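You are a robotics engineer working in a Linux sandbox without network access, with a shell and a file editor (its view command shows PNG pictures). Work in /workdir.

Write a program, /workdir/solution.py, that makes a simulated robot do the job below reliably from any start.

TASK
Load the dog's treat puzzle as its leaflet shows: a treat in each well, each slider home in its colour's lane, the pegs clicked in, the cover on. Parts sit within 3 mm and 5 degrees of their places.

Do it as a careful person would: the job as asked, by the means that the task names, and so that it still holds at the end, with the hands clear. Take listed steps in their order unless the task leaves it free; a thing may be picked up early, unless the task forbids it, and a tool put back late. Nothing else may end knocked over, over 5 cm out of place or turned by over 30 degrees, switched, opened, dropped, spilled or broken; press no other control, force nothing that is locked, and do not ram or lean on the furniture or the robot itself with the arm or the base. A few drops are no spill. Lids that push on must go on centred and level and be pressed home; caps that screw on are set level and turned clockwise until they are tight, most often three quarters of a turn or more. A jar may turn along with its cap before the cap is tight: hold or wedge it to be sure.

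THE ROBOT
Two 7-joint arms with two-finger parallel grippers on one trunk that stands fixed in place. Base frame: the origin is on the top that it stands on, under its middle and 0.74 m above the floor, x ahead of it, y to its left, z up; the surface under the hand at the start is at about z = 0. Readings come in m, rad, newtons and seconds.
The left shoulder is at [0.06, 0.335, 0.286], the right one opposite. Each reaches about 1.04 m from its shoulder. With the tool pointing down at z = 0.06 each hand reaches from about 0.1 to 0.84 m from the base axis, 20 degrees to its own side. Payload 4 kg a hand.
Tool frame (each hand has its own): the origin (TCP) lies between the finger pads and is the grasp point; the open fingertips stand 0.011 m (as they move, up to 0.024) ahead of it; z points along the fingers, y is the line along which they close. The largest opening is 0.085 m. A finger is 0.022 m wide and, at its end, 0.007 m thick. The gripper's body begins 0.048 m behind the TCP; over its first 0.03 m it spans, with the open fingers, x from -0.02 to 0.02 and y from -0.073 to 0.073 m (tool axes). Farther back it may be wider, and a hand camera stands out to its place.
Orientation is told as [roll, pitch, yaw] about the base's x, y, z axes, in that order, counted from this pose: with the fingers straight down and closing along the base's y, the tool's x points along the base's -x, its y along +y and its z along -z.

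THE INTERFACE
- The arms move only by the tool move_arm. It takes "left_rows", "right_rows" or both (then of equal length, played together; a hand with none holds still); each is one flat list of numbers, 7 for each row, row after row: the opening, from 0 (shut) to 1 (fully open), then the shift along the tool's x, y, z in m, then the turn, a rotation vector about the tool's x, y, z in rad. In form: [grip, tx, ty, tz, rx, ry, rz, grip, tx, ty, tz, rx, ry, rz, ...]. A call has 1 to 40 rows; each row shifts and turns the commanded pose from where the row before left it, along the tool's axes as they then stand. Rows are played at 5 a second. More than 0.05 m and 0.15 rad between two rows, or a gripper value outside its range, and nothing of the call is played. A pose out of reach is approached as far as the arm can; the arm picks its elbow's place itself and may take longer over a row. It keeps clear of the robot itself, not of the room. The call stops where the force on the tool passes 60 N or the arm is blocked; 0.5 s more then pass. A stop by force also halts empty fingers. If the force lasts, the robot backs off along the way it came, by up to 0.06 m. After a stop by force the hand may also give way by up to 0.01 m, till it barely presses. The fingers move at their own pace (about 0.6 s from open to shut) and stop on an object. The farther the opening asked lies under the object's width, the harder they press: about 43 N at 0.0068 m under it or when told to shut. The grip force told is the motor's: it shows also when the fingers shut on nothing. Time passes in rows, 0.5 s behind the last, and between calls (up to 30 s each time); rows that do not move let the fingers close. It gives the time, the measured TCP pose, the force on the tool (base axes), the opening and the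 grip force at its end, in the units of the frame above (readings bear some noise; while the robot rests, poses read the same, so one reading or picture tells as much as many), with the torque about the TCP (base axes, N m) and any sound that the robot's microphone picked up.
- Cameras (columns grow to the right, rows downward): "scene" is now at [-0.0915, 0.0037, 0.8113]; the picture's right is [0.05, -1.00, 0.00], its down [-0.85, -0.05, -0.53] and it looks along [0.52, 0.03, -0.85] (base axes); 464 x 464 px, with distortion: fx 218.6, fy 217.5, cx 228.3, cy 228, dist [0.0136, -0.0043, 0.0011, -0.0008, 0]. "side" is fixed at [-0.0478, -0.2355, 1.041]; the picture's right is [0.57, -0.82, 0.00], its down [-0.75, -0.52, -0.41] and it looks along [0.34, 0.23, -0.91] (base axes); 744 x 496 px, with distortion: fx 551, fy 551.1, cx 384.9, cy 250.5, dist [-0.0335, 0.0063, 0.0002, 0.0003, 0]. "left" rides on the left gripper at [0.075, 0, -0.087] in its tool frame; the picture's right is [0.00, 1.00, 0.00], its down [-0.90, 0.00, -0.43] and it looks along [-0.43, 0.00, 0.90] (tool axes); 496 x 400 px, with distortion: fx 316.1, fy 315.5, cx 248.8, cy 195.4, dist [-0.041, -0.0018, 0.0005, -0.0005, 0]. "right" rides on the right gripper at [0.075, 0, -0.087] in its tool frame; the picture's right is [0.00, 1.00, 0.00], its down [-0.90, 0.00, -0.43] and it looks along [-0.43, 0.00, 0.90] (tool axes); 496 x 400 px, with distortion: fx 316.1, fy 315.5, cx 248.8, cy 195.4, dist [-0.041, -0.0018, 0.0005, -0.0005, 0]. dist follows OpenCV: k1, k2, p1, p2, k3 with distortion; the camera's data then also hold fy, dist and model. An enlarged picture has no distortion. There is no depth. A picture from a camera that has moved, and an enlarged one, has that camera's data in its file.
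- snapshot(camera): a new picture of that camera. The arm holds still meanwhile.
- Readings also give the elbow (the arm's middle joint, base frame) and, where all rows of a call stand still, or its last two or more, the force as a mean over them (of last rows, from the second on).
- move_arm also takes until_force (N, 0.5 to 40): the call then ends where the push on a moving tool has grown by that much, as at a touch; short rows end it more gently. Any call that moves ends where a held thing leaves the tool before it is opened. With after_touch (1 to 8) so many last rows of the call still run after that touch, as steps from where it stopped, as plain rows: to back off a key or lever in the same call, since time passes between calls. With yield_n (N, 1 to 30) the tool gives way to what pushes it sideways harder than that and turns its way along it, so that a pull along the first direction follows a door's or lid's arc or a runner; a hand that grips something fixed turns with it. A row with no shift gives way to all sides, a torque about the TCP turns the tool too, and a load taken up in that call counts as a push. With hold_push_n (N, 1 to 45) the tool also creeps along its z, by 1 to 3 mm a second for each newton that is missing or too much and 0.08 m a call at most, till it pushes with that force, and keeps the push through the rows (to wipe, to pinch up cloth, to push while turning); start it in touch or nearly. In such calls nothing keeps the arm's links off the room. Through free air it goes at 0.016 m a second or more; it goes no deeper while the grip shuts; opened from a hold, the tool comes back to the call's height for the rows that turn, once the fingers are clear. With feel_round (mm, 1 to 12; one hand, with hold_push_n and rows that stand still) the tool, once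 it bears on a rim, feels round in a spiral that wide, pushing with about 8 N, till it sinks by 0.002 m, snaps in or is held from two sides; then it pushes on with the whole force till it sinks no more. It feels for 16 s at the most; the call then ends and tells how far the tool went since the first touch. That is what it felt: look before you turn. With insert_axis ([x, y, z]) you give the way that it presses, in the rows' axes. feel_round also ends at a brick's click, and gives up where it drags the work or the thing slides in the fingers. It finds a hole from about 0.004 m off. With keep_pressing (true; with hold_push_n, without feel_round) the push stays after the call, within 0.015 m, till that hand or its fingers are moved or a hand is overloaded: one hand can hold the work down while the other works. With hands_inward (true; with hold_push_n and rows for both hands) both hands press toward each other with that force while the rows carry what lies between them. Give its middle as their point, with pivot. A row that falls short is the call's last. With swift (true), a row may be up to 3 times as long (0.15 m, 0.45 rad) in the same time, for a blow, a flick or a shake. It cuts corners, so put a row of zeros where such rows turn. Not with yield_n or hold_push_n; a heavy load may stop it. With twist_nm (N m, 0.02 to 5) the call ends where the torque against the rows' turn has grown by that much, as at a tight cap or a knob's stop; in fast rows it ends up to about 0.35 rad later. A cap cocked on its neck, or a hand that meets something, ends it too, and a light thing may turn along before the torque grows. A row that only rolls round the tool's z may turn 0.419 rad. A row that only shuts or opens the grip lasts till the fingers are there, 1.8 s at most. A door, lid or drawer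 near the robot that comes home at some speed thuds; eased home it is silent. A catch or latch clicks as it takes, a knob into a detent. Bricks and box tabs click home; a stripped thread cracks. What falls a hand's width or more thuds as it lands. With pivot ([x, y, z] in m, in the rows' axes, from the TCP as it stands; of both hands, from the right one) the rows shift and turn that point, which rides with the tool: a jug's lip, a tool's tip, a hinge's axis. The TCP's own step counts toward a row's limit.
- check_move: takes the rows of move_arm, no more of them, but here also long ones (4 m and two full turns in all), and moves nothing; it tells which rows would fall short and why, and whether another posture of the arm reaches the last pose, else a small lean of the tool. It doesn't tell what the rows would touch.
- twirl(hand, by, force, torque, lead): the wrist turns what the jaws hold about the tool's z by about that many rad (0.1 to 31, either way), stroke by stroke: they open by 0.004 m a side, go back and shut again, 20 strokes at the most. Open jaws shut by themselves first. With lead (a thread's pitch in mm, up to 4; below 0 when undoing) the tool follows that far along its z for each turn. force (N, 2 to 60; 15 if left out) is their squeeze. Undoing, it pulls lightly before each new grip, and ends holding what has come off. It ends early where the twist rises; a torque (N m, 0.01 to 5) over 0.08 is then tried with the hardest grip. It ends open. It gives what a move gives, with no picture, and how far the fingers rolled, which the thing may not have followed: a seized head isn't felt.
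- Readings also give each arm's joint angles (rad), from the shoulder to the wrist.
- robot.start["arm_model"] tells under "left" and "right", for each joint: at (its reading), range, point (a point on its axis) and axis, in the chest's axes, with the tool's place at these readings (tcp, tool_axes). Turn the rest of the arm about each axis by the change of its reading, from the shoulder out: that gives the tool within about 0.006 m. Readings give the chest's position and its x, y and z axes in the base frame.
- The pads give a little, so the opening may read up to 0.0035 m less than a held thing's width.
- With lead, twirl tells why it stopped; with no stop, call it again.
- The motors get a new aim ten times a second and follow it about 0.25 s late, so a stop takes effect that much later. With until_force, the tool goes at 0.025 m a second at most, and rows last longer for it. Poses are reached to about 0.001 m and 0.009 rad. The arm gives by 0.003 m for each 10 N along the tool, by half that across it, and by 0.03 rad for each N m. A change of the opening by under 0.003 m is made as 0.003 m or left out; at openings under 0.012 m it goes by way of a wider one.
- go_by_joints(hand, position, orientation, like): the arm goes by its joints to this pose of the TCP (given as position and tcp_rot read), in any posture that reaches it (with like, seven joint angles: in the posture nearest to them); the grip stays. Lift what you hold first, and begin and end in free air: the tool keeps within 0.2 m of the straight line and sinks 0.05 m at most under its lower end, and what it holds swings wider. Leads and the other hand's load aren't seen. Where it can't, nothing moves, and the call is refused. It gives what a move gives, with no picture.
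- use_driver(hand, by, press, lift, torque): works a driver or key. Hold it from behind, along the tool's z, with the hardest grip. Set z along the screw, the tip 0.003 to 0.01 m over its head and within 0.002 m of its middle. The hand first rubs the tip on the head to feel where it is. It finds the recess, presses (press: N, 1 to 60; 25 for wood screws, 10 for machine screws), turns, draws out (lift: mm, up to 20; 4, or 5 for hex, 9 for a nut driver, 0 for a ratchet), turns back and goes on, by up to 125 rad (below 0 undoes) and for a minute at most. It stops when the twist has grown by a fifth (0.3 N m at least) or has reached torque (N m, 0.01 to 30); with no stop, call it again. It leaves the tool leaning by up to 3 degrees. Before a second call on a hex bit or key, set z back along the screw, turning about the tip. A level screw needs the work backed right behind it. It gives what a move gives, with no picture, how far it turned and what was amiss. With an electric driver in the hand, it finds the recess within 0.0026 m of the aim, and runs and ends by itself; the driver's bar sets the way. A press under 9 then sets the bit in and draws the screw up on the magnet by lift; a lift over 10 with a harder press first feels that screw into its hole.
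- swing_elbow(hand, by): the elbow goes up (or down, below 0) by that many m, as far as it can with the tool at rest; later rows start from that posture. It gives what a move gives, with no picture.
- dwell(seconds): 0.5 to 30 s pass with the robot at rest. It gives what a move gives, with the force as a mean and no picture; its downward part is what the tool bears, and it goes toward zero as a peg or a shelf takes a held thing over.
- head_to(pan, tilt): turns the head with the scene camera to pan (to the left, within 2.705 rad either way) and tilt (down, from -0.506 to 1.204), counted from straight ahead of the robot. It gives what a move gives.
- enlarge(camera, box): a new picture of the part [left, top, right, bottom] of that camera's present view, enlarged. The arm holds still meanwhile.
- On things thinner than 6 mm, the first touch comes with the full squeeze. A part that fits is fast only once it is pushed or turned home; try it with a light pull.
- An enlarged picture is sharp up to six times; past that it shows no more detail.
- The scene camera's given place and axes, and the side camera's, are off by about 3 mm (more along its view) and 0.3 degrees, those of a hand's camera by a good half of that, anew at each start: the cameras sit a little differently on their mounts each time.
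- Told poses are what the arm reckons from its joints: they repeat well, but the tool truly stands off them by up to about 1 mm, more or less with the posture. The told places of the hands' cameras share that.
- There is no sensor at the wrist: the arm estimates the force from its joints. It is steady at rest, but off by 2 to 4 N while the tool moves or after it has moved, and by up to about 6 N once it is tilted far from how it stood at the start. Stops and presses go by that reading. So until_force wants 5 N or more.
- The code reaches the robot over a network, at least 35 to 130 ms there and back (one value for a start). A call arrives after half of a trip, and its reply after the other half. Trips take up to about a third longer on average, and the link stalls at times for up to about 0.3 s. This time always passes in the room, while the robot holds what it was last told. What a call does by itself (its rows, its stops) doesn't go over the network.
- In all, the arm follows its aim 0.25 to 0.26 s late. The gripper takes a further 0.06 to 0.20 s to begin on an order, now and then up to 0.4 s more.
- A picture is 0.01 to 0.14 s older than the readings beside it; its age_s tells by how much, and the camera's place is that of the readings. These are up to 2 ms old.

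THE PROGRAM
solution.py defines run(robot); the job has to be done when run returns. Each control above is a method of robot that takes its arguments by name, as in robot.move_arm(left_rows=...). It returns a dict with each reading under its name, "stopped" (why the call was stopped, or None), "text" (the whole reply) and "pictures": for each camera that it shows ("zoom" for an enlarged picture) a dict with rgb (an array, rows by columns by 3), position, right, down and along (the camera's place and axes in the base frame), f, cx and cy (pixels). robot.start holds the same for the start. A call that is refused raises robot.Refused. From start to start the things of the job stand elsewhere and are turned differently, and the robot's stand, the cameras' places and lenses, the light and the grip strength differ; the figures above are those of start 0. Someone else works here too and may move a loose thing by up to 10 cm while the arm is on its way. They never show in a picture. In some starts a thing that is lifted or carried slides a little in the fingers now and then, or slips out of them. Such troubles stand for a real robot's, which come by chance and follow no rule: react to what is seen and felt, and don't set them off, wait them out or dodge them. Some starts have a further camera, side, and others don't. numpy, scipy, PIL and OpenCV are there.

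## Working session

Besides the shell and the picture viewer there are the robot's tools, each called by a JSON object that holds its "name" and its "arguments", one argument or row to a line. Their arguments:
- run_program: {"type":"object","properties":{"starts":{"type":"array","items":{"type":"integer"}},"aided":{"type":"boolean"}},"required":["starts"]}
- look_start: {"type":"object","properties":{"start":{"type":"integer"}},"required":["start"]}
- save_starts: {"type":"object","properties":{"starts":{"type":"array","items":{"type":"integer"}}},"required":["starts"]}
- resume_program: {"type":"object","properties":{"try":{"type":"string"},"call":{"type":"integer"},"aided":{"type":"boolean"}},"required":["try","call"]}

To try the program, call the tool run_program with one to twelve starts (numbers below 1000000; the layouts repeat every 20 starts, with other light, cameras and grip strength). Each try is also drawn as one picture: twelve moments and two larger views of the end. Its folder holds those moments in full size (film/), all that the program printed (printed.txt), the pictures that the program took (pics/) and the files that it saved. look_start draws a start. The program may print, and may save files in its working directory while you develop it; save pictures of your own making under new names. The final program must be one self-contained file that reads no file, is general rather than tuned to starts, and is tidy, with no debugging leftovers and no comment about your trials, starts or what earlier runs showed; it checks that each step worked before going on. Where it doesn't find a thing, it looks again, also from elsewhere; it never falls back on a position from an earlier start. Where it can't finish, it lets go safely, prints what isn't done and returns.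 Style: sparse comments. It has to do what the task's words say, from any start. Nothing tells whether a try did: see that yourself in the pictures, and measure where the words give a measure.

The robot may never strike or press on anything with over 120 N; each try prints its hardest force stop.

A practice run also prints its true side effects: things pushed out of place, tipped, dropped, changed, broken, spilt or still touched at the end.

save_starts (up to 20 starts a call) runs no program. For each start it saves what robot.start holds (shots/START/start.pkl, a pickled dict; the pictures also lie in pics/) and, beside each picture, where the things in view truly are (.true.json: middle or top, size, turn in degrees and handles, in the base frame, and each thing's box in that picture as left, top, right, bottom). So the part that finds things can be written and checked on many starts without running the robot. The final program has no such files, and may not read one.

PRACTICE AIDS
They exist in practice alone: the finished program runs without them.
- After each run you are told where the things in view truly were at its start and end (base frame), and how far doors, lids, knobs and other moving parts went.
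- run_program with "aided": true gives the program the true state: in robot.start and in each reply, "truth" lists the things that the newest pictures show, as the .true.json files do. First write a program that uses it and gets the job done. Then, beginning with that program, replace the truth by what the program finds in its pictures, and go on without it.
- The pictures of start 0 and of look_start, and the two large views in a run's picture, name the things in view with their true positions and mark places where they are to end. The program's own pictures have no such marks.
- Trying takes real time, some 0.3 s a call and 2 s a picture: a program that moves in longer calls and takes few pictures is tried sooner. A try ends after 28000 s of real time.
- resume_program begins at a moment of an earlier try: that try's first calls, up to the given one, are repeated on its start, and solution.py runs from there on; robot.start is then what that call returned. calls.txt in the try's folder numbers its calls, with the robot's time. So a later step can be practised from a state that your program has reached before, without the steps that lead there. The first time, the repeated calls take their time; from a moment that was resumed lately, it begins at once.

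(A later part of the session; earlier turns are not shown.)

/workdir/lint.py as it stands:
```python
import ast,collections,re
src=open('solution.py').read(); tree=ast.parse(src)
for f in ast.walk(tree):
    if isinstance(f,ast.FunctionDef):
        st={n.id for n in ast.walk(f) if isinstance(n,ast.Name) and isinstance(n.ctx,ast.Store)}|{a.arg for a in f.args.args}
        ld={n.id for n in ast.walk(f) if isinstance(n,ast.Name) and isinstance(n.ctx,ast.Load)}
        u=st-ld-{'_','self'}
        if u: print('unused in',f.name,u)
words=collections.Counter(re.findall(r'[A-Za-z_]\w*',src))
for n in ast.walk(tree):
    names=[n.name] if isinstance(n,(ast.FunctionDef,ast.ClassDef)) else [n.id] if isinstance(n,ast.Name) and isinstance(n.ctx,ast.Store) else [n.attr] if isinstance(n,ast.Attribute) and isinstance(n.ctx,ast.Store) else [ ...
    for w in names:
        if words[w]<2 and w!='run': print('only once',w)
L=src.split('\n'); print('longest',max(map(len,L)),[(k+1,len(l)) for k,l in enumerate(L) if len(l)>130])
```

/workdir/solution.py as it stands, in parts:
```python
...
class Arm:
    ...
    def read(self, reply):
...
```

```bash
cd /workdir && cmp solution.py sol_v032.py && echo same && python3 lint.py; wc -l solution.py; python3 -c "import ast;ast.parse(open('solution.py').read());print('parses')"; grep -n "open(\|pickle\|truth\|imwrite\|np.save\|np.load" solution.py | head; grep -n "#" solution.py | head -60
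```

```text
same
longest 130 []
1723 solution.py
parses
829:    def reopen(self, place):
1648:        part = self.scene.reopen(place)
20:# ---------------------------------------------------------------- frames
71:# ---------------------------------------------------------------- pictures
149:# ---------------------------------------------------------------- arms
262:# ---------------------------------------------------------------- parts and how they are seen
527:# ---------------------------------------------------------------- the puzzle, in its own frame
698:# ---------------------------------------------------------------- the table top
921:                # The lips of a lane hide a slider's outline, which spoils the fit.
926:# ---------------------------------------------------------------- keeping clear
1046:# ---------------------------------------------------------------- choosing grasps
1098:    # The rest are for a part that has fallen over.
1202:# ---------------------------------------------------------------- moving and looking
1418:# ---------------------------------------------------------------- the job
1601:        # Under load the hand strays away from its shoulder, so it presses a little towards it.
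```

```bash
cd /workdir && ls runs | tail -30
```

```text
030_start120
030_start121
030_start122
030_start123
030_start124
030_start129
031_start125
031_start126
031_start127
031_start128
031_start130
031_start131
031_start132
031_start133
031_start134
031_start135
032_start138
032_start139
032_start140
032_start141
032_start143
032_start145
032_start150
032_start151
032_start154
032_start155
033_start145
034_start145
035_start145
036_start145
```

```bash
cd /workdir && sed -n 1418,1723p solution.py
```

```text
# ---------------------------------------------------------------- the job

SETBACKS_IN_A_ROW = 8
DRAG_LAG = 0.8
AIMS = [(0, 0), (0, 0), (1, 0), (-1, 0), (2, 0), (-2, 0), (0, 1), (0, -1), (1, 1), (-1, -1), (1, -1), (-1, 1), (3, 0), (-3, 0)]
SKEWS = sorted(itertools.product((0, 10, -10, 20, -20), (0, 2.5, -2.5)), key=lambda skew: abs(skew[0]) + 5 * abs(skew[1]))


class Job(Bench):
    def pick(self, part, grasp):
        kind, (_, arm, grip, tool, opening, joints) = part.kind, grasp
        self.use(arm, opening)
        target = part.pose @ tool
        self.travel(arm, shift(*35 * way_out(target)) @ target, joints)
        view = self.scene.mask(arm.look(origin(part.pose), kind.radius + 20))
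        pose, quality = refit_part(kind, [view], part.pose, (3, 3, 0.3, 0, 0, 4), reaches=(5, 3, 2, 1))
        if quality < 0.5 or norm(origin(pose - part.pose)) > 6:
            raise Retry(f'the {kind.name} is not where it was')
        target = pose @ tool
        arm.line(shift(*18 * way_out(target)) @ target)
        if arm.line(target, 25, until_force=12)['stopped'] and norm(origin(arm.pose - target)) > 2:
            raise Retry(f'the hand met something beside the {kind.name}')
        arm.reach(target, 20, 1)
        arm.grip(0)
        if abs(arm.width + 1 - grip.width) > 3:
            arm.grip(opening)
            raise Retry(f'the {kind.name} is not gripped well')
        self.hold = Hold(arm, part, shift(*origin(inv(arm.pose) @ target) * [1, 0, 1]) @ inv(grip.tool))
        self.scene.loose.remove(part)
        arm.line(shift(z=12) @ arm.pose, 30)
        arm.line(shift(z=25) @ arm.pose)
        self.measure_hold()

    def measure_hold(self):
        self.check_hold()
        hold, kind = self.hold, self.hold.kind
        view = hold.arm.look(origin(hold.place()), kind.radius + 12)
        pose, quality = fit_held(kind, view, hold.arm.pose, hold.gripped)
        if quality < 0.35:
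            raise Retry(f'the {kind.name} is not seen well in the hand')
        hold.pose = pose

    def tool_for(self, goal):
        """The tool pose that brings the held part to the goal."""
        return goal @ inv(self.hold.pose)

    def choose(self, goals, prices):
        """The best of the goals for the held part."""
        arm = self.hold.arm
        costs, joints = self.space().rate(arm, self.tool_for(goals), self.hold.width + 1, RELEASE)
        costs += prices + np.abs(joints - arm.joints).max(1) / 150 + self.scatter(len(goals))
        if np.isinf(costs).all():
            raise Retry(f'the {self.hold.kind.name} cannot be set down there as it is held')
        return goals[costs.argmin()]

    def release(self):
        hold, self.hold = self.hold, None
        hold.part.pose = hold.place()
        self.scene.loose.append(hold.part)
        hold.arm.grip(hold.width + 1 + RELEASE)
        hold.arm.line(shift(*35 * way_out(hold.arm.pose)) @ hold.arm.pose, 50)

    def put_down(self, goal):
        arm = self.hold.arm
        self.travel(arm, shift(z=30) @ self.tool_for(goal))
        arm.line(shift(z=12) @ self.tool_for(goal))
        arm.line(self.tool_for(goal), 15, until_force=8)
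        self.check_hold()
        self.release()

    def put_aside(self):
        poses, prices = set_downs(self.hold.kind, self.hold.pose)
        spots = np.reshape(free_spots(self.scene, self.hold.part), (-1, 1, 3))
        prices = np.arange(len(spots))[:, None] / 5 + prices
        self.put_down(self.choose((frame(origin=spots) @ poses).reshape(-1, 4, 4), prices.ravel()))

    def grasps(self, part):
        """In a tight spot the fingers come down off centre or askew, and right the part as they close."""
        space = self.space(part)
        for twist, aside in SKEWS:
            skew = shift(y=aside) @ turn('z', twist)
            grasps = find_grasps(space, part.kind, part.pose, scatter=self.scatter, step=5, skew=skew)
            if grasps:
                break
        return grasps

    def fetch(self, part, place):
        """Picks the part up so that it can go to the place, by way of a free spot if need be."""
        for attempt in range(4):
            space, grasps, entry = self.space(part), self.grasps(part), entries(place, self.scene.puzzle)
            cost, direct, _ = best_carry(space, [grasp for grasp in grasps if grasp.grip.final], lambda _: entry)
            staged = None
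            if grasps and cost > grasps[0].cost + 4 and (attempt == 0 or direct is None):
                _, staged, stage = plan_stage(self.scene, space, part, grasps, entry, cost - 1)
            if staged:
                self.pick(part, staged)
                self.put_down(stage)
                self.inspect(part)
            elif direct:
                return self.pick(part, direct)
            elif not self.make_room(part):
                break
        raise Retry(f'no way to take the {part.kind.name} is found')

    def make_room(self, part):
        """Moves a close neighbour to a free spot."""
        for other in sorted(self.scene.loose, key=lambda other: norm(origin(other.pose - part.pose)))[1:]:
            if norm(origin(other.pose - part.pose)) < 90 and self.grasps(other):
                self.pick(other, self.grasps(other)[0])
                self.put_aside()
                self.inspect(other)
                self.inspect(part)
                return True
        return False

    def aim(self, entry):
        """The tool pose that brings the held part to the entry, by fresh pictures of both."""
        self.measure_hold()
        self.refit_puzzle(self.hold.arm)
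        return self.tool_for(self.scene.puzzle @ entry)

    def put_in(self, place):
        """Lowers the held part into the puzzle, aiming a little aside if it meets a rim, and lets go of it."""
        arm, part = self.hold.arm, self.hold.part
        entry = inv(self.scene.puzzle) @ self.choose(*entries(place, self.scene.puzzle))
        clear = shift(z=max(PUZZLE_TOP + 3 - apply(entry, part.kind.points)[:, 2].min(), 3))
        self.travel(arm, shift(z=22) @ clear @ self.tool_for(self.scene.puzzle @ entry))
        target = self.aim(entry)
        for along, across in AIMS[:8] if part.kind in SLIDERS else AIMS:
            arm.reach(clear @ target, 40, 2)
            if part.kind in SLIDERS:
                target = self.aim(entry @ shift(0.8 * across) @ turn('z', along))
            else:
                closing = arm.pose[:3, 1]
                target = shift(*1.5 * along * np.cross(closing, UP) + 0.8 * across * closing) @ self.aim(entry)
            arm.reach(clear @ target, 20)
            arm.line(target, 10, until_force={TREAT: 7, PEG: 9}.get(part.kind, 13))
            self.check_hold()
            if arm.pose[2, 3] < target[2, 3] + 4:
                self.release()
                part.pose, part.place = self.scene.puzzle @ shift(*place.nearest(origin(entry))), place
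                return
        arm.line(clear @ target, 40)
        self.put_aside()
        raise Retry(f'the {part.kind.name} does not go in')

    def reach_to_poke(self, part, start, end, spins):
        """Brings shut fingertips to start, in a posture that also serves for end (both in the puzzle's frame)."""
        def tools(point):
            return self.scene.puzzle @ shift(*point) @ spins @ DOWN @ shift(z=-fingertip(0))

        space, best = self.space(part), (np.inf,)
        for arm in self.arms:
            (costs, joints), (onward, _) = (space.rate(arm, tools(point), 0) for point in (start, end))
            costs += onward + tilt(spins) + np.abs(joints - arm.joints).max(1) / 60 + 3 * (arm.pose[2, 3] > 250)
            if costs.min() < best[0]:
                best = costs.min(), arm, costs.argmin()
        if len(best) == 1:
            raise Retry(f'no hand reaches the {part.kind.name}')
        _, arm, k = best
        self.use(arm, 0)
        self.travel(arm, shift(z=35) @ tools(start)[k])
        self.refit_puzzle(arm)
        if arm.line(tools(start)[k], 25, until_force=10)['stopped'] and part.kind in SLIDERS:
            raise Retry(f'the hand met something at the {part.kind.name}')
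        return arm, tools(end)[k]

    def slide_home(self, part, beyond):
        """Pushes the knob to just beyond its home. Too far would shove the puzzle and shift the treats."""
        behind, at = [0, -20, 0.5], self.scene.in_puzzle(origin(part.pose))
        start, end = part.place.nearest(at) + behind - 5 * ALONG, part.place.home + behind + beyond * ALONG
        roll, pitch, yaw = grid((0, 8, -8, 15, -15), (0, 12, -12), (90, -90)).T
        arm, end = self.reach_to_poke(part, start, end, turn('z', yaw) @ turn('y', pitch) @ turn('x', roll))
        arm.line(end, 25, until_force=25)
        arm.line(shift(*-5 * self.scene.puzzle[:3, 1]) @ arm.pose, 25)
        arm.line(shift(z=35) @ arm.pose)

    def press_home(self, part):
        """Presses harder each time, and lets up in between so that a cocked peg rights itself. True once it snaps."""
        top = self.scene.in_puzzle(origin(part.pose))[2] + part.kind.top
        x, y, z = part.place.home
        arm, end = self.reach_to_poke(part, (x, y, top + 4), (x, y, z + part.kind.top), SPINS[::2])
        snaps = arm.snaps
        # Under load the hand strays away from its shoulder, so it presses a little towards it.
        way = (arm.shoulder - origin(end)) * [1, 1, 0] / 2800 - UP
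        for force in (15, 22, 22, 30, 37, 44):
            arm.line(shift(z=-2) @ end, 10, until_force=8)
            arm.play(np.zeros((10, 6)), hold_push_n=force, insert_axis=(way @ arm.pose[:3, :3] / norm(way)).tolist())
            proud = arm.pose[2, 3] - end[2, 3]
            arm.line(shift(z=proud + 5) @ end, 20)
            if arm.snaps > snaps or part.kind is COVER and proud < 1.5 or proud > 9:
                break
        arm.line(shift(z=40) @ arm.pose)
        return arm.snaps > snaps

    def centre(self, part):
        """Feels for the treat's top, and drags it to the middle of its well or off its rim. True if it lies flat."""
        off = (self.scene.in_puzzle(origin(part.pose)) - part.place.home) * [1, 1, 0]
        top = part.place.home + part.kind.top * UP
        arm, end = self.reach_to_poke(part, top + off / 2 + 14 * UP, top + off / 2, SPINS[::2])
        arm.line(shift(z=-2) @ end, 10, until_force=7)
        if arm.pose[2, 3] > end[2, 3] + 2.5:
            off += self.random.choice(ring(3, 0))
        if norm(off) > 1.2:
            step = -(1 + DRAG_LAG / norm(off)) * off @ (inv(arm.pose) @ self.scene.puzzle)[:3, :3].T / 4000
            arm.play([np.zeros(6)] * 3 + [(*step, 0, 0, 0)] * 4, hold_push_n=7)
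        flat = arm.pose[2, 3] < end[2, 3] + 2.5
        arm.line(shift(z=40) @ arm.pose)
        return flat

    def fill(self, place):
        scene = self.scene
        parts = [part for part in scene.loose if part.kind is place.kind and part.place in (place, None)]
        if not parts:
            raise Retry(f'no {place.kind.name} is found')
        part = next((part for part in parts if part.place), None)
        if part is None:
            parts = list(filter(scene.on_puzzle, parts)) or parts
            part = min(parts, key=lambda part: min((grasp.cost for grasp in self.grasps(part)), default=np.inf))
            if place in LOCKED_BY and not scene.on_puzzle(part):
                self.confirm(LOCKED_BY[place])
            self.fetch(part, place)
            self.put_in(place)
            self.inspect(part)
        if not self.seat(part, place):
            raise Retry(f'the {place.kind.name} does not sit right')
        scene.tick_off(part)

    def confirm(self, place):
        """Looks at a filled place again, and brings its part back if that has left home."""
        part = self.scene.reopen(place)
        if self.sits(part, place, 2.5):
            self.scene.tick_off(part)
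        else:
            self.fill(place)

    def sits(self, part, place, within):
        part.pose = self.scene.puzzle @ shift(*place.home)
        self.inspect(part)
        off = norm(self.scene.in_puzzle(origin(part.pose)) - place.home)
        return part.place is place and off < within and tilt(part.pose) < 5

    def seat(self, part, place):
        """Brings a part home over its last stretch, and tells whether it is seen or heard to be there."""
        flat, limits = True, {TREAT: (1.3, 1.6, 1.9, 2.4), PEG: (1.5, 1.5, 1.5), COVER: (1.9, 1.9, 2.5)}
        for attempt, within in enumerate(limits.get(part.kind, (1.5, 1.7, 1.9, 2.4))):
            if part.place is not place:
                return False
            if part.kind is TREAT:
                flat = self.centre(part)
            elif part.kind in SLIDERS:
                self.slide_home(part, 0.5 + 0.8 * attempt)
            elif self.press_home(part):
                return True
            if self.sits(part, place, within) and flat:
                return True
        return False

    def back_off(self):
        for arm in self.arms:
            if arm.pose[2, 3] < 110:
                arm.line(shift(z=45) @ arm.pose, 40)
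        with contextlib.suppress(Retry):
            self.check_hold()

    def complete(self):
        """Fills the places in the leaflet's order; after a setback it takes stock anew."""
        with contextlib.suppress(Retry):
            self.wake()
        furthest = 0
        while self.setbacks < SETBACKS_IN_A_ROW:
            try:
                if self.hold:
                    self.survey()
                    self.put_aside()
                self.take_stock()
                for count, place in enumerate(PLACES, 1):
                    if place not in self.scene.filled:
                        self.fill(place)
                    if count > furthest:
                        furthest, self.setbacks = count, 0
                return
            except Exception as setback:
                print(f'Setback: {setback}')
                self.setbacks += 1
                self.back_off()

    def leave(self):
        if self.hold:
            with contextlib.suppress(Retry, self.robot.Refused):
                self.put_aside()
        if self.hold:
            arm = self.hold.arm
            arm.line(shift(z=-arm.pose[2, 3]) @ arm.pose, 25, until_force=8)
            self.release()
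        for arm in sorted(self.arms, key=lambda arm: -arm.pose[2, 3]):
            with contextlib.suppress(Retry, self.robot.Refused):
                self.park(arm)


def run(robot):
    job = Job(robot)
    job.complete()
    job.leave()
    undone = [place.name for place in PLACES if place not in job.scene.filled]
    print('Not done: ' + ', '.join(undone) if undone else 'The puzzle is loaded.')
```

```bash
cd /workdir && cat t55.py; echo ------; cat t56.py; echo ------; grep -n "def fit_held" -A48 solution.py; ls src; cat mkfinal.sh mk.sh sub.py
```

```text
from dev import *
import sys
rows=[]
for d in sorted(glob.glob('runs/02[08]_*')+glob.glob('runs/033_*')+glob.glob('runs/019_*')):
    if not os.path.exists(d+'/log.pkl'): continue
    L=pickle.load(open(d+'/log.pkl','rb'))
    for i,l in enumerate(L[:-3]):
        if l['tag']=='hold' and l['kind']=='peg' and l['truth'] and L[i+1]['tag']=='puzzle' and L[i+2]['tag']=='down':
            tool=l['raw'][0][2]; P=L[i+1]['pose']
            hole=min((apply(P,np.array([[x,.5,36]]))[0] for x in LANES),key=lambda h:norm(h-origin(tool)))
            pegs=lambda e:[t for t in e['truth'] if 'peg' in t['name']]
            t=min(pegs(l),key=lambda t:norm(1000*np.array(t['centre'])-origin(l['pose'])))
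            later=[q for e in L[i+2:i+60] if e['truth'] for q in pegs(e) if q['centre'][2]<=.037 and q['tilt']<3 and norm(1000*np.array(q['centre'])-hole)<8]
            if not later: continue
            true=1000*(np.array(t['centre'])-np.mean([q['centre'] for q in later[:6]],0))
            first=next(e for e in L[i::-1] if e['tag']=='hold' and L[L.index(e)-1]['tag']=='gripped') if False else None
            j=i
            while L[j]['tag']!='gripped': j-=1
            rows.append(dict(d=d[5:],call=l['call'],hold=l,puz=L[i+1],true=true,tilt=t['tilt'],down=L[i+2]['line'],gripped=L[j+1]['state']['hold'][2],first=L[j+1]))
pickle.dump(rows,open('/tmp/pegrows.pkl','wb')); print(len(rows))
------
from dev import *
rows=pickle.load(open('/tmp/pegrows.pkl','rb')); out=[]; seen=set()
for r in rows:
    l,pz=r['hold'],r['puz']; tool=l['raw'][0][2]; key=(r['d'],r['first']['call'])
    if key in seen: continue
    seen.add(key)
    cam=origin(views(l)[0].pose); u=(cam-origin(l['pose']))*[1,1,0]; u/=norm(u); B=np.array([u,np.cross(UP,u)])
    def err(peg,P):
        hole=min((apply(P,np.array([[x,.5,36]]))[0] for x in LANES),key=lambda h:norm(h-origin(peg)))
        return B@(r['true']-(origin(peg)-hole))
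    v=views(pz)[0]; P=pz['pose']; es=[err(l['pose'],P)]; zs=[]
    for sz in (1,3):
        p=fit_puzzle([v],P,(4,4,sz,0,0,2),reaches=(2,1.2,.8,.8))[0]; es.append(err(l['pose'],p)); zs.append(p[2,3])
    es.append(err(tool@r['gripped'],P)); es.append(err(tool@inv(r['first']['raw'][0][2])@r['first']['pose'],P))
    slide=origin(inv(tool)@l['pose']-r['gripped'])
    out.append(np.array(es))
    if abs(es[0][0])>1.5 or abs(es[0][1])>1.3: print(r['d'],r['call'],'camz',round(cam[2]),'err',*[e.round(1) for e in es],'z',np.round(zs,1),'slide',slide.round(1),r['down'][5:10])
out=np.array(out); print(len(out)); print('mean',out.mean(0).round(2).tolist()); print('std',out.std(0).round(2).tolist()); print('mad',np.median(np.abs(out),0).round(2).tolist())
------
444:def fit_held(kind, view, tool, gripped):
445-    """A held part's pose in the tool's frame. It may have slid or pivoted, and its gloss mirrors other colours."""
446-    slack, fits = np.array([0.25, 1, 0.6, 0.1, 0.6, 5 * (kind in SLIDERS)]), []
447-    slides = ((0, 0), (-2, 2.5), (2, 2.5), (0, 5), (-4, 5), (4, 5), (0, 8))
448-    turns = [(0, 0), (10, 0), (-10, 0)] + [(0, spin) for spin in (6, -6, 13, -13) if kind in SLIDERS]
449-    for (x, z), (pitch, spin) in itertools.product(slides, turns):
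450-        guess = tool @ shift(x, 0, z + 15) @ turn('y', pitch) @ shift(z=-15) @ gripped @ turn('z', spin)
451-        pose, quality = fit_part(kind, [view], [None], guess, slack, tool, (3, 2, 1.2, 0.7))
452-        pose = inv(tool) @ pose
453-        fits.append((quality - 0.03 * norm(origin(pose - gripped)[::2]) - 0.012 * abs(pitch), pose, quality))
454-    return max(fits, key=lambda fit: fit[0])[1:]
455-
456-
457-def triangulate(views, pixels, near):
458-    """The point nearest to the rays through these pixels, drawn slightly towards near."""
459-    left, right = 1e-3 * np.eye(3), 1e-3 * np.array(near, float)
460-    for view, pixel in zip(views, pixels):
461-        ray = view.rays(pixel)[0]
462-        across = np.eye(3) - np.outer(ray, ray)
463-        left, right = left + across, right + across @ origin(view.pose)
464-    return np.linalg.solve(left, right)
465-
466-
467-def attitudes(kind):
468-    """Groups of ways that the part may lie, each about the middle of its silhouette."""
469-    if kind in SLIDERS:
470-        groups = [grid(range(0, 180, 15), (0,), (0,)), grid(range(0, 360, 15), (18,), (0,)),
471-                  grid(range(0, 360, 15), (18,), (90,)), grid(range(0, 360, 15), (136,), (0, 90))]
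472-    else:
473-        leans = {TREAT: (25, 45, 68, 90), PEG: (90, 115, 70), COVER: (20, 90, 125)}[kind]
474-        groups = [np.zeros((1, 3))] + [grid(range(0, 360, 12 if kind is PEG else 24), (lean,), (0,)) for lean in leans]
475-        groups += [grid((0,), (180,), (0,))] * (kind is PEG)
476-    anchor = {TREAT: 0, PEG: -4, COVER: 3}.get(kind, 9)
477-    return [turn('z', g[:, 0]) @ turn('y', g[:, 1]) @ turn('z', g[:, 2]) @ shift(z=anchor) for g in groups]
478-
479-
480-def overlap(kind, views, blobs, pose):
481-    shapes = [view.silhouette(*(apply(pose, piece) for piece in kind.pieces)) & view.clear for view in views]
482-    return np.mean([np.count_nonzero(shape & blob) / np.count_nonzero(shape | blob) for shape, blob in zip(shapes, blobs)])
483-
484-
485-def find_pose(kind, views, near, doubt, effort=4):
486-    """The pose of a loose part that the pictures show near a point, and the quality of the fit (0 to 1)."""
487-    usable = []
488-    for view in views:
489-        try:
490-            usable.append((view, *segment(view, kind, near)))
491-        except Retry:
492-            pass
a_core.py
b_view.py
c_arm.py
d_parts.py
e_puzzle.py
f_scene.py
g_plan.py
h_work.py
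i_job.py
#!/bin/bash
cd /workdir; cat src/*.py | grep -v '^ *note(' > solution.py; python3 -m pyflakes solution.py; python3 -m py_compile solution.py; grep -n "LAST\|heard(\|traceback" solution.py; wc solution.py
#!/bin/bash
cd /workdir; cat src/*.py dev_hooks.py $1 > solution.py; python3 -m pyflakes solution.py 2>/dev/null | grep -v redefinition | head; python3 -m py_compile solution.py
def sub(p,*pairs):
    p=p if '/' in p or p.endswith('.py') else __import__('glob').glob(f'/workdir/src/{p}_*.py')[0]
    s=open(p).read()
    for a,b in pairs:
        assert s.count(a)==1,(p,a,s.count(a))
        s=s.replace(a,b)
    open(p,'w').write(s)
```

```bash
cd /workdir && for d in runs/033_* runs/034_* runs/035_* runs/036_*; do echo "== $d"; ls $d | tr '\n' ' '; echo; head -c 300 $d/printed.txt; echo; head -2 $d/calls.txt | cut -c1-160; done; echo; for d in runs/032_*; do echo "== $d"; cat $d/printed.txt; done
```

```text
== runs/033_start145
calls.txt film film.png log.pkl notes.txt pics printed.txt solution.py swings.txt 
The puzzle is loaded.

1 1.0 s move_arm
2 2.8 s move_arm
== runs/034_start145
calls.txt film film.png pics printed.txt solution.py 
stopped stopped in row 12 (left hand): the force on the tool changed by as much as was asked; the commanded pose now lies on the row's line, as far along as the tool got
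text clock: 955.6
left_position: [0.2995, -0.0068, 0.0724]
left_tcp_rot: [0.0, -0.738, -2.876]
left_ft_force: [3.3, -0.3, 1.3]
lef
1 1.0 s move_arm
2 2.8 s move_arm
== runs/035_start145
calls.txt film film.png pics printed.txt solution.py 
start [299.5  -6.9  72.4] [ 3.4 -0.5  1. ] 22.0 [([0.282, -0.011, 0.05], 1)] [[0.309, -0.004, 0.019]]
felt [293.5  -7.2  67.5] [ 2.3 -5.2  5.4] 21.6 [([0.279, -0.011, 0.05], 16)] [[0.309, -0.004, 0.019]]
    None | ['the left tool went since the first touch: [-0.0059, -0.0005, -0.005]'] 974.1
open [
1 1.0 s move_arm
2 2.8 s move_arm
== runs/036_start145
calls.txt film film.png pics printed.txt solution.py 
-1 (-0.7,-1.4)--0 (-0.9,-0.6)--0 (-0.4,-0.5)--0 (-0.2,0.6)--0 (-1.0,1.8)--0 (-0.7,1.6)---0 [([0.281, -0.008, 0.065], 0)] [297.6  -4.4  87.5]
-2 (-1.4,-2.3)--0 (-1.9,-1.4)--0 (-1.9,-0.7)---0 (-2.0,0.7)---0 (-1.8,0.5)---0 (-1.9,2.4)--0 [([0.28, -0.009, 0.065], 1)] [296.5  -5.1  87.4]
-3 (-3.4,-2.0)---
1 1.0 s move_arm
2 2.8 s move_arm

== runs/032_start138
The puzzle is loaded.
== runs/032_start139
The puzzle is loaded.
== runs/032_start140
Setback: the peg is not where it was
The puzzle is loaded.
== runs/032_start141
Setback: stopped (left hand): the held thing left the tool; the commanded pose is now the measured one
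Setback: the peg is not where it was
The puzzle is loaded.
== runs/032_start143
The puzzle is loaded.
== runs/032_start145
Setback: the peg does not go in
Setback: the peg does not go in
Setback: the peg does not go in
The puzzle is loaded.
== runs/032_start150
The puzzle is loaded.
== runs/032_start151
Setback: stopped (left hand): the held thing left the tool; the commanded pose is now the measured one
Setback: the peg slipped out
The puzzle is loaded.
== runs/032_start154
Setback: the left hand falls short
The puzzle is loaded.
== runs/032_start155
The puzzle is loaded.
```

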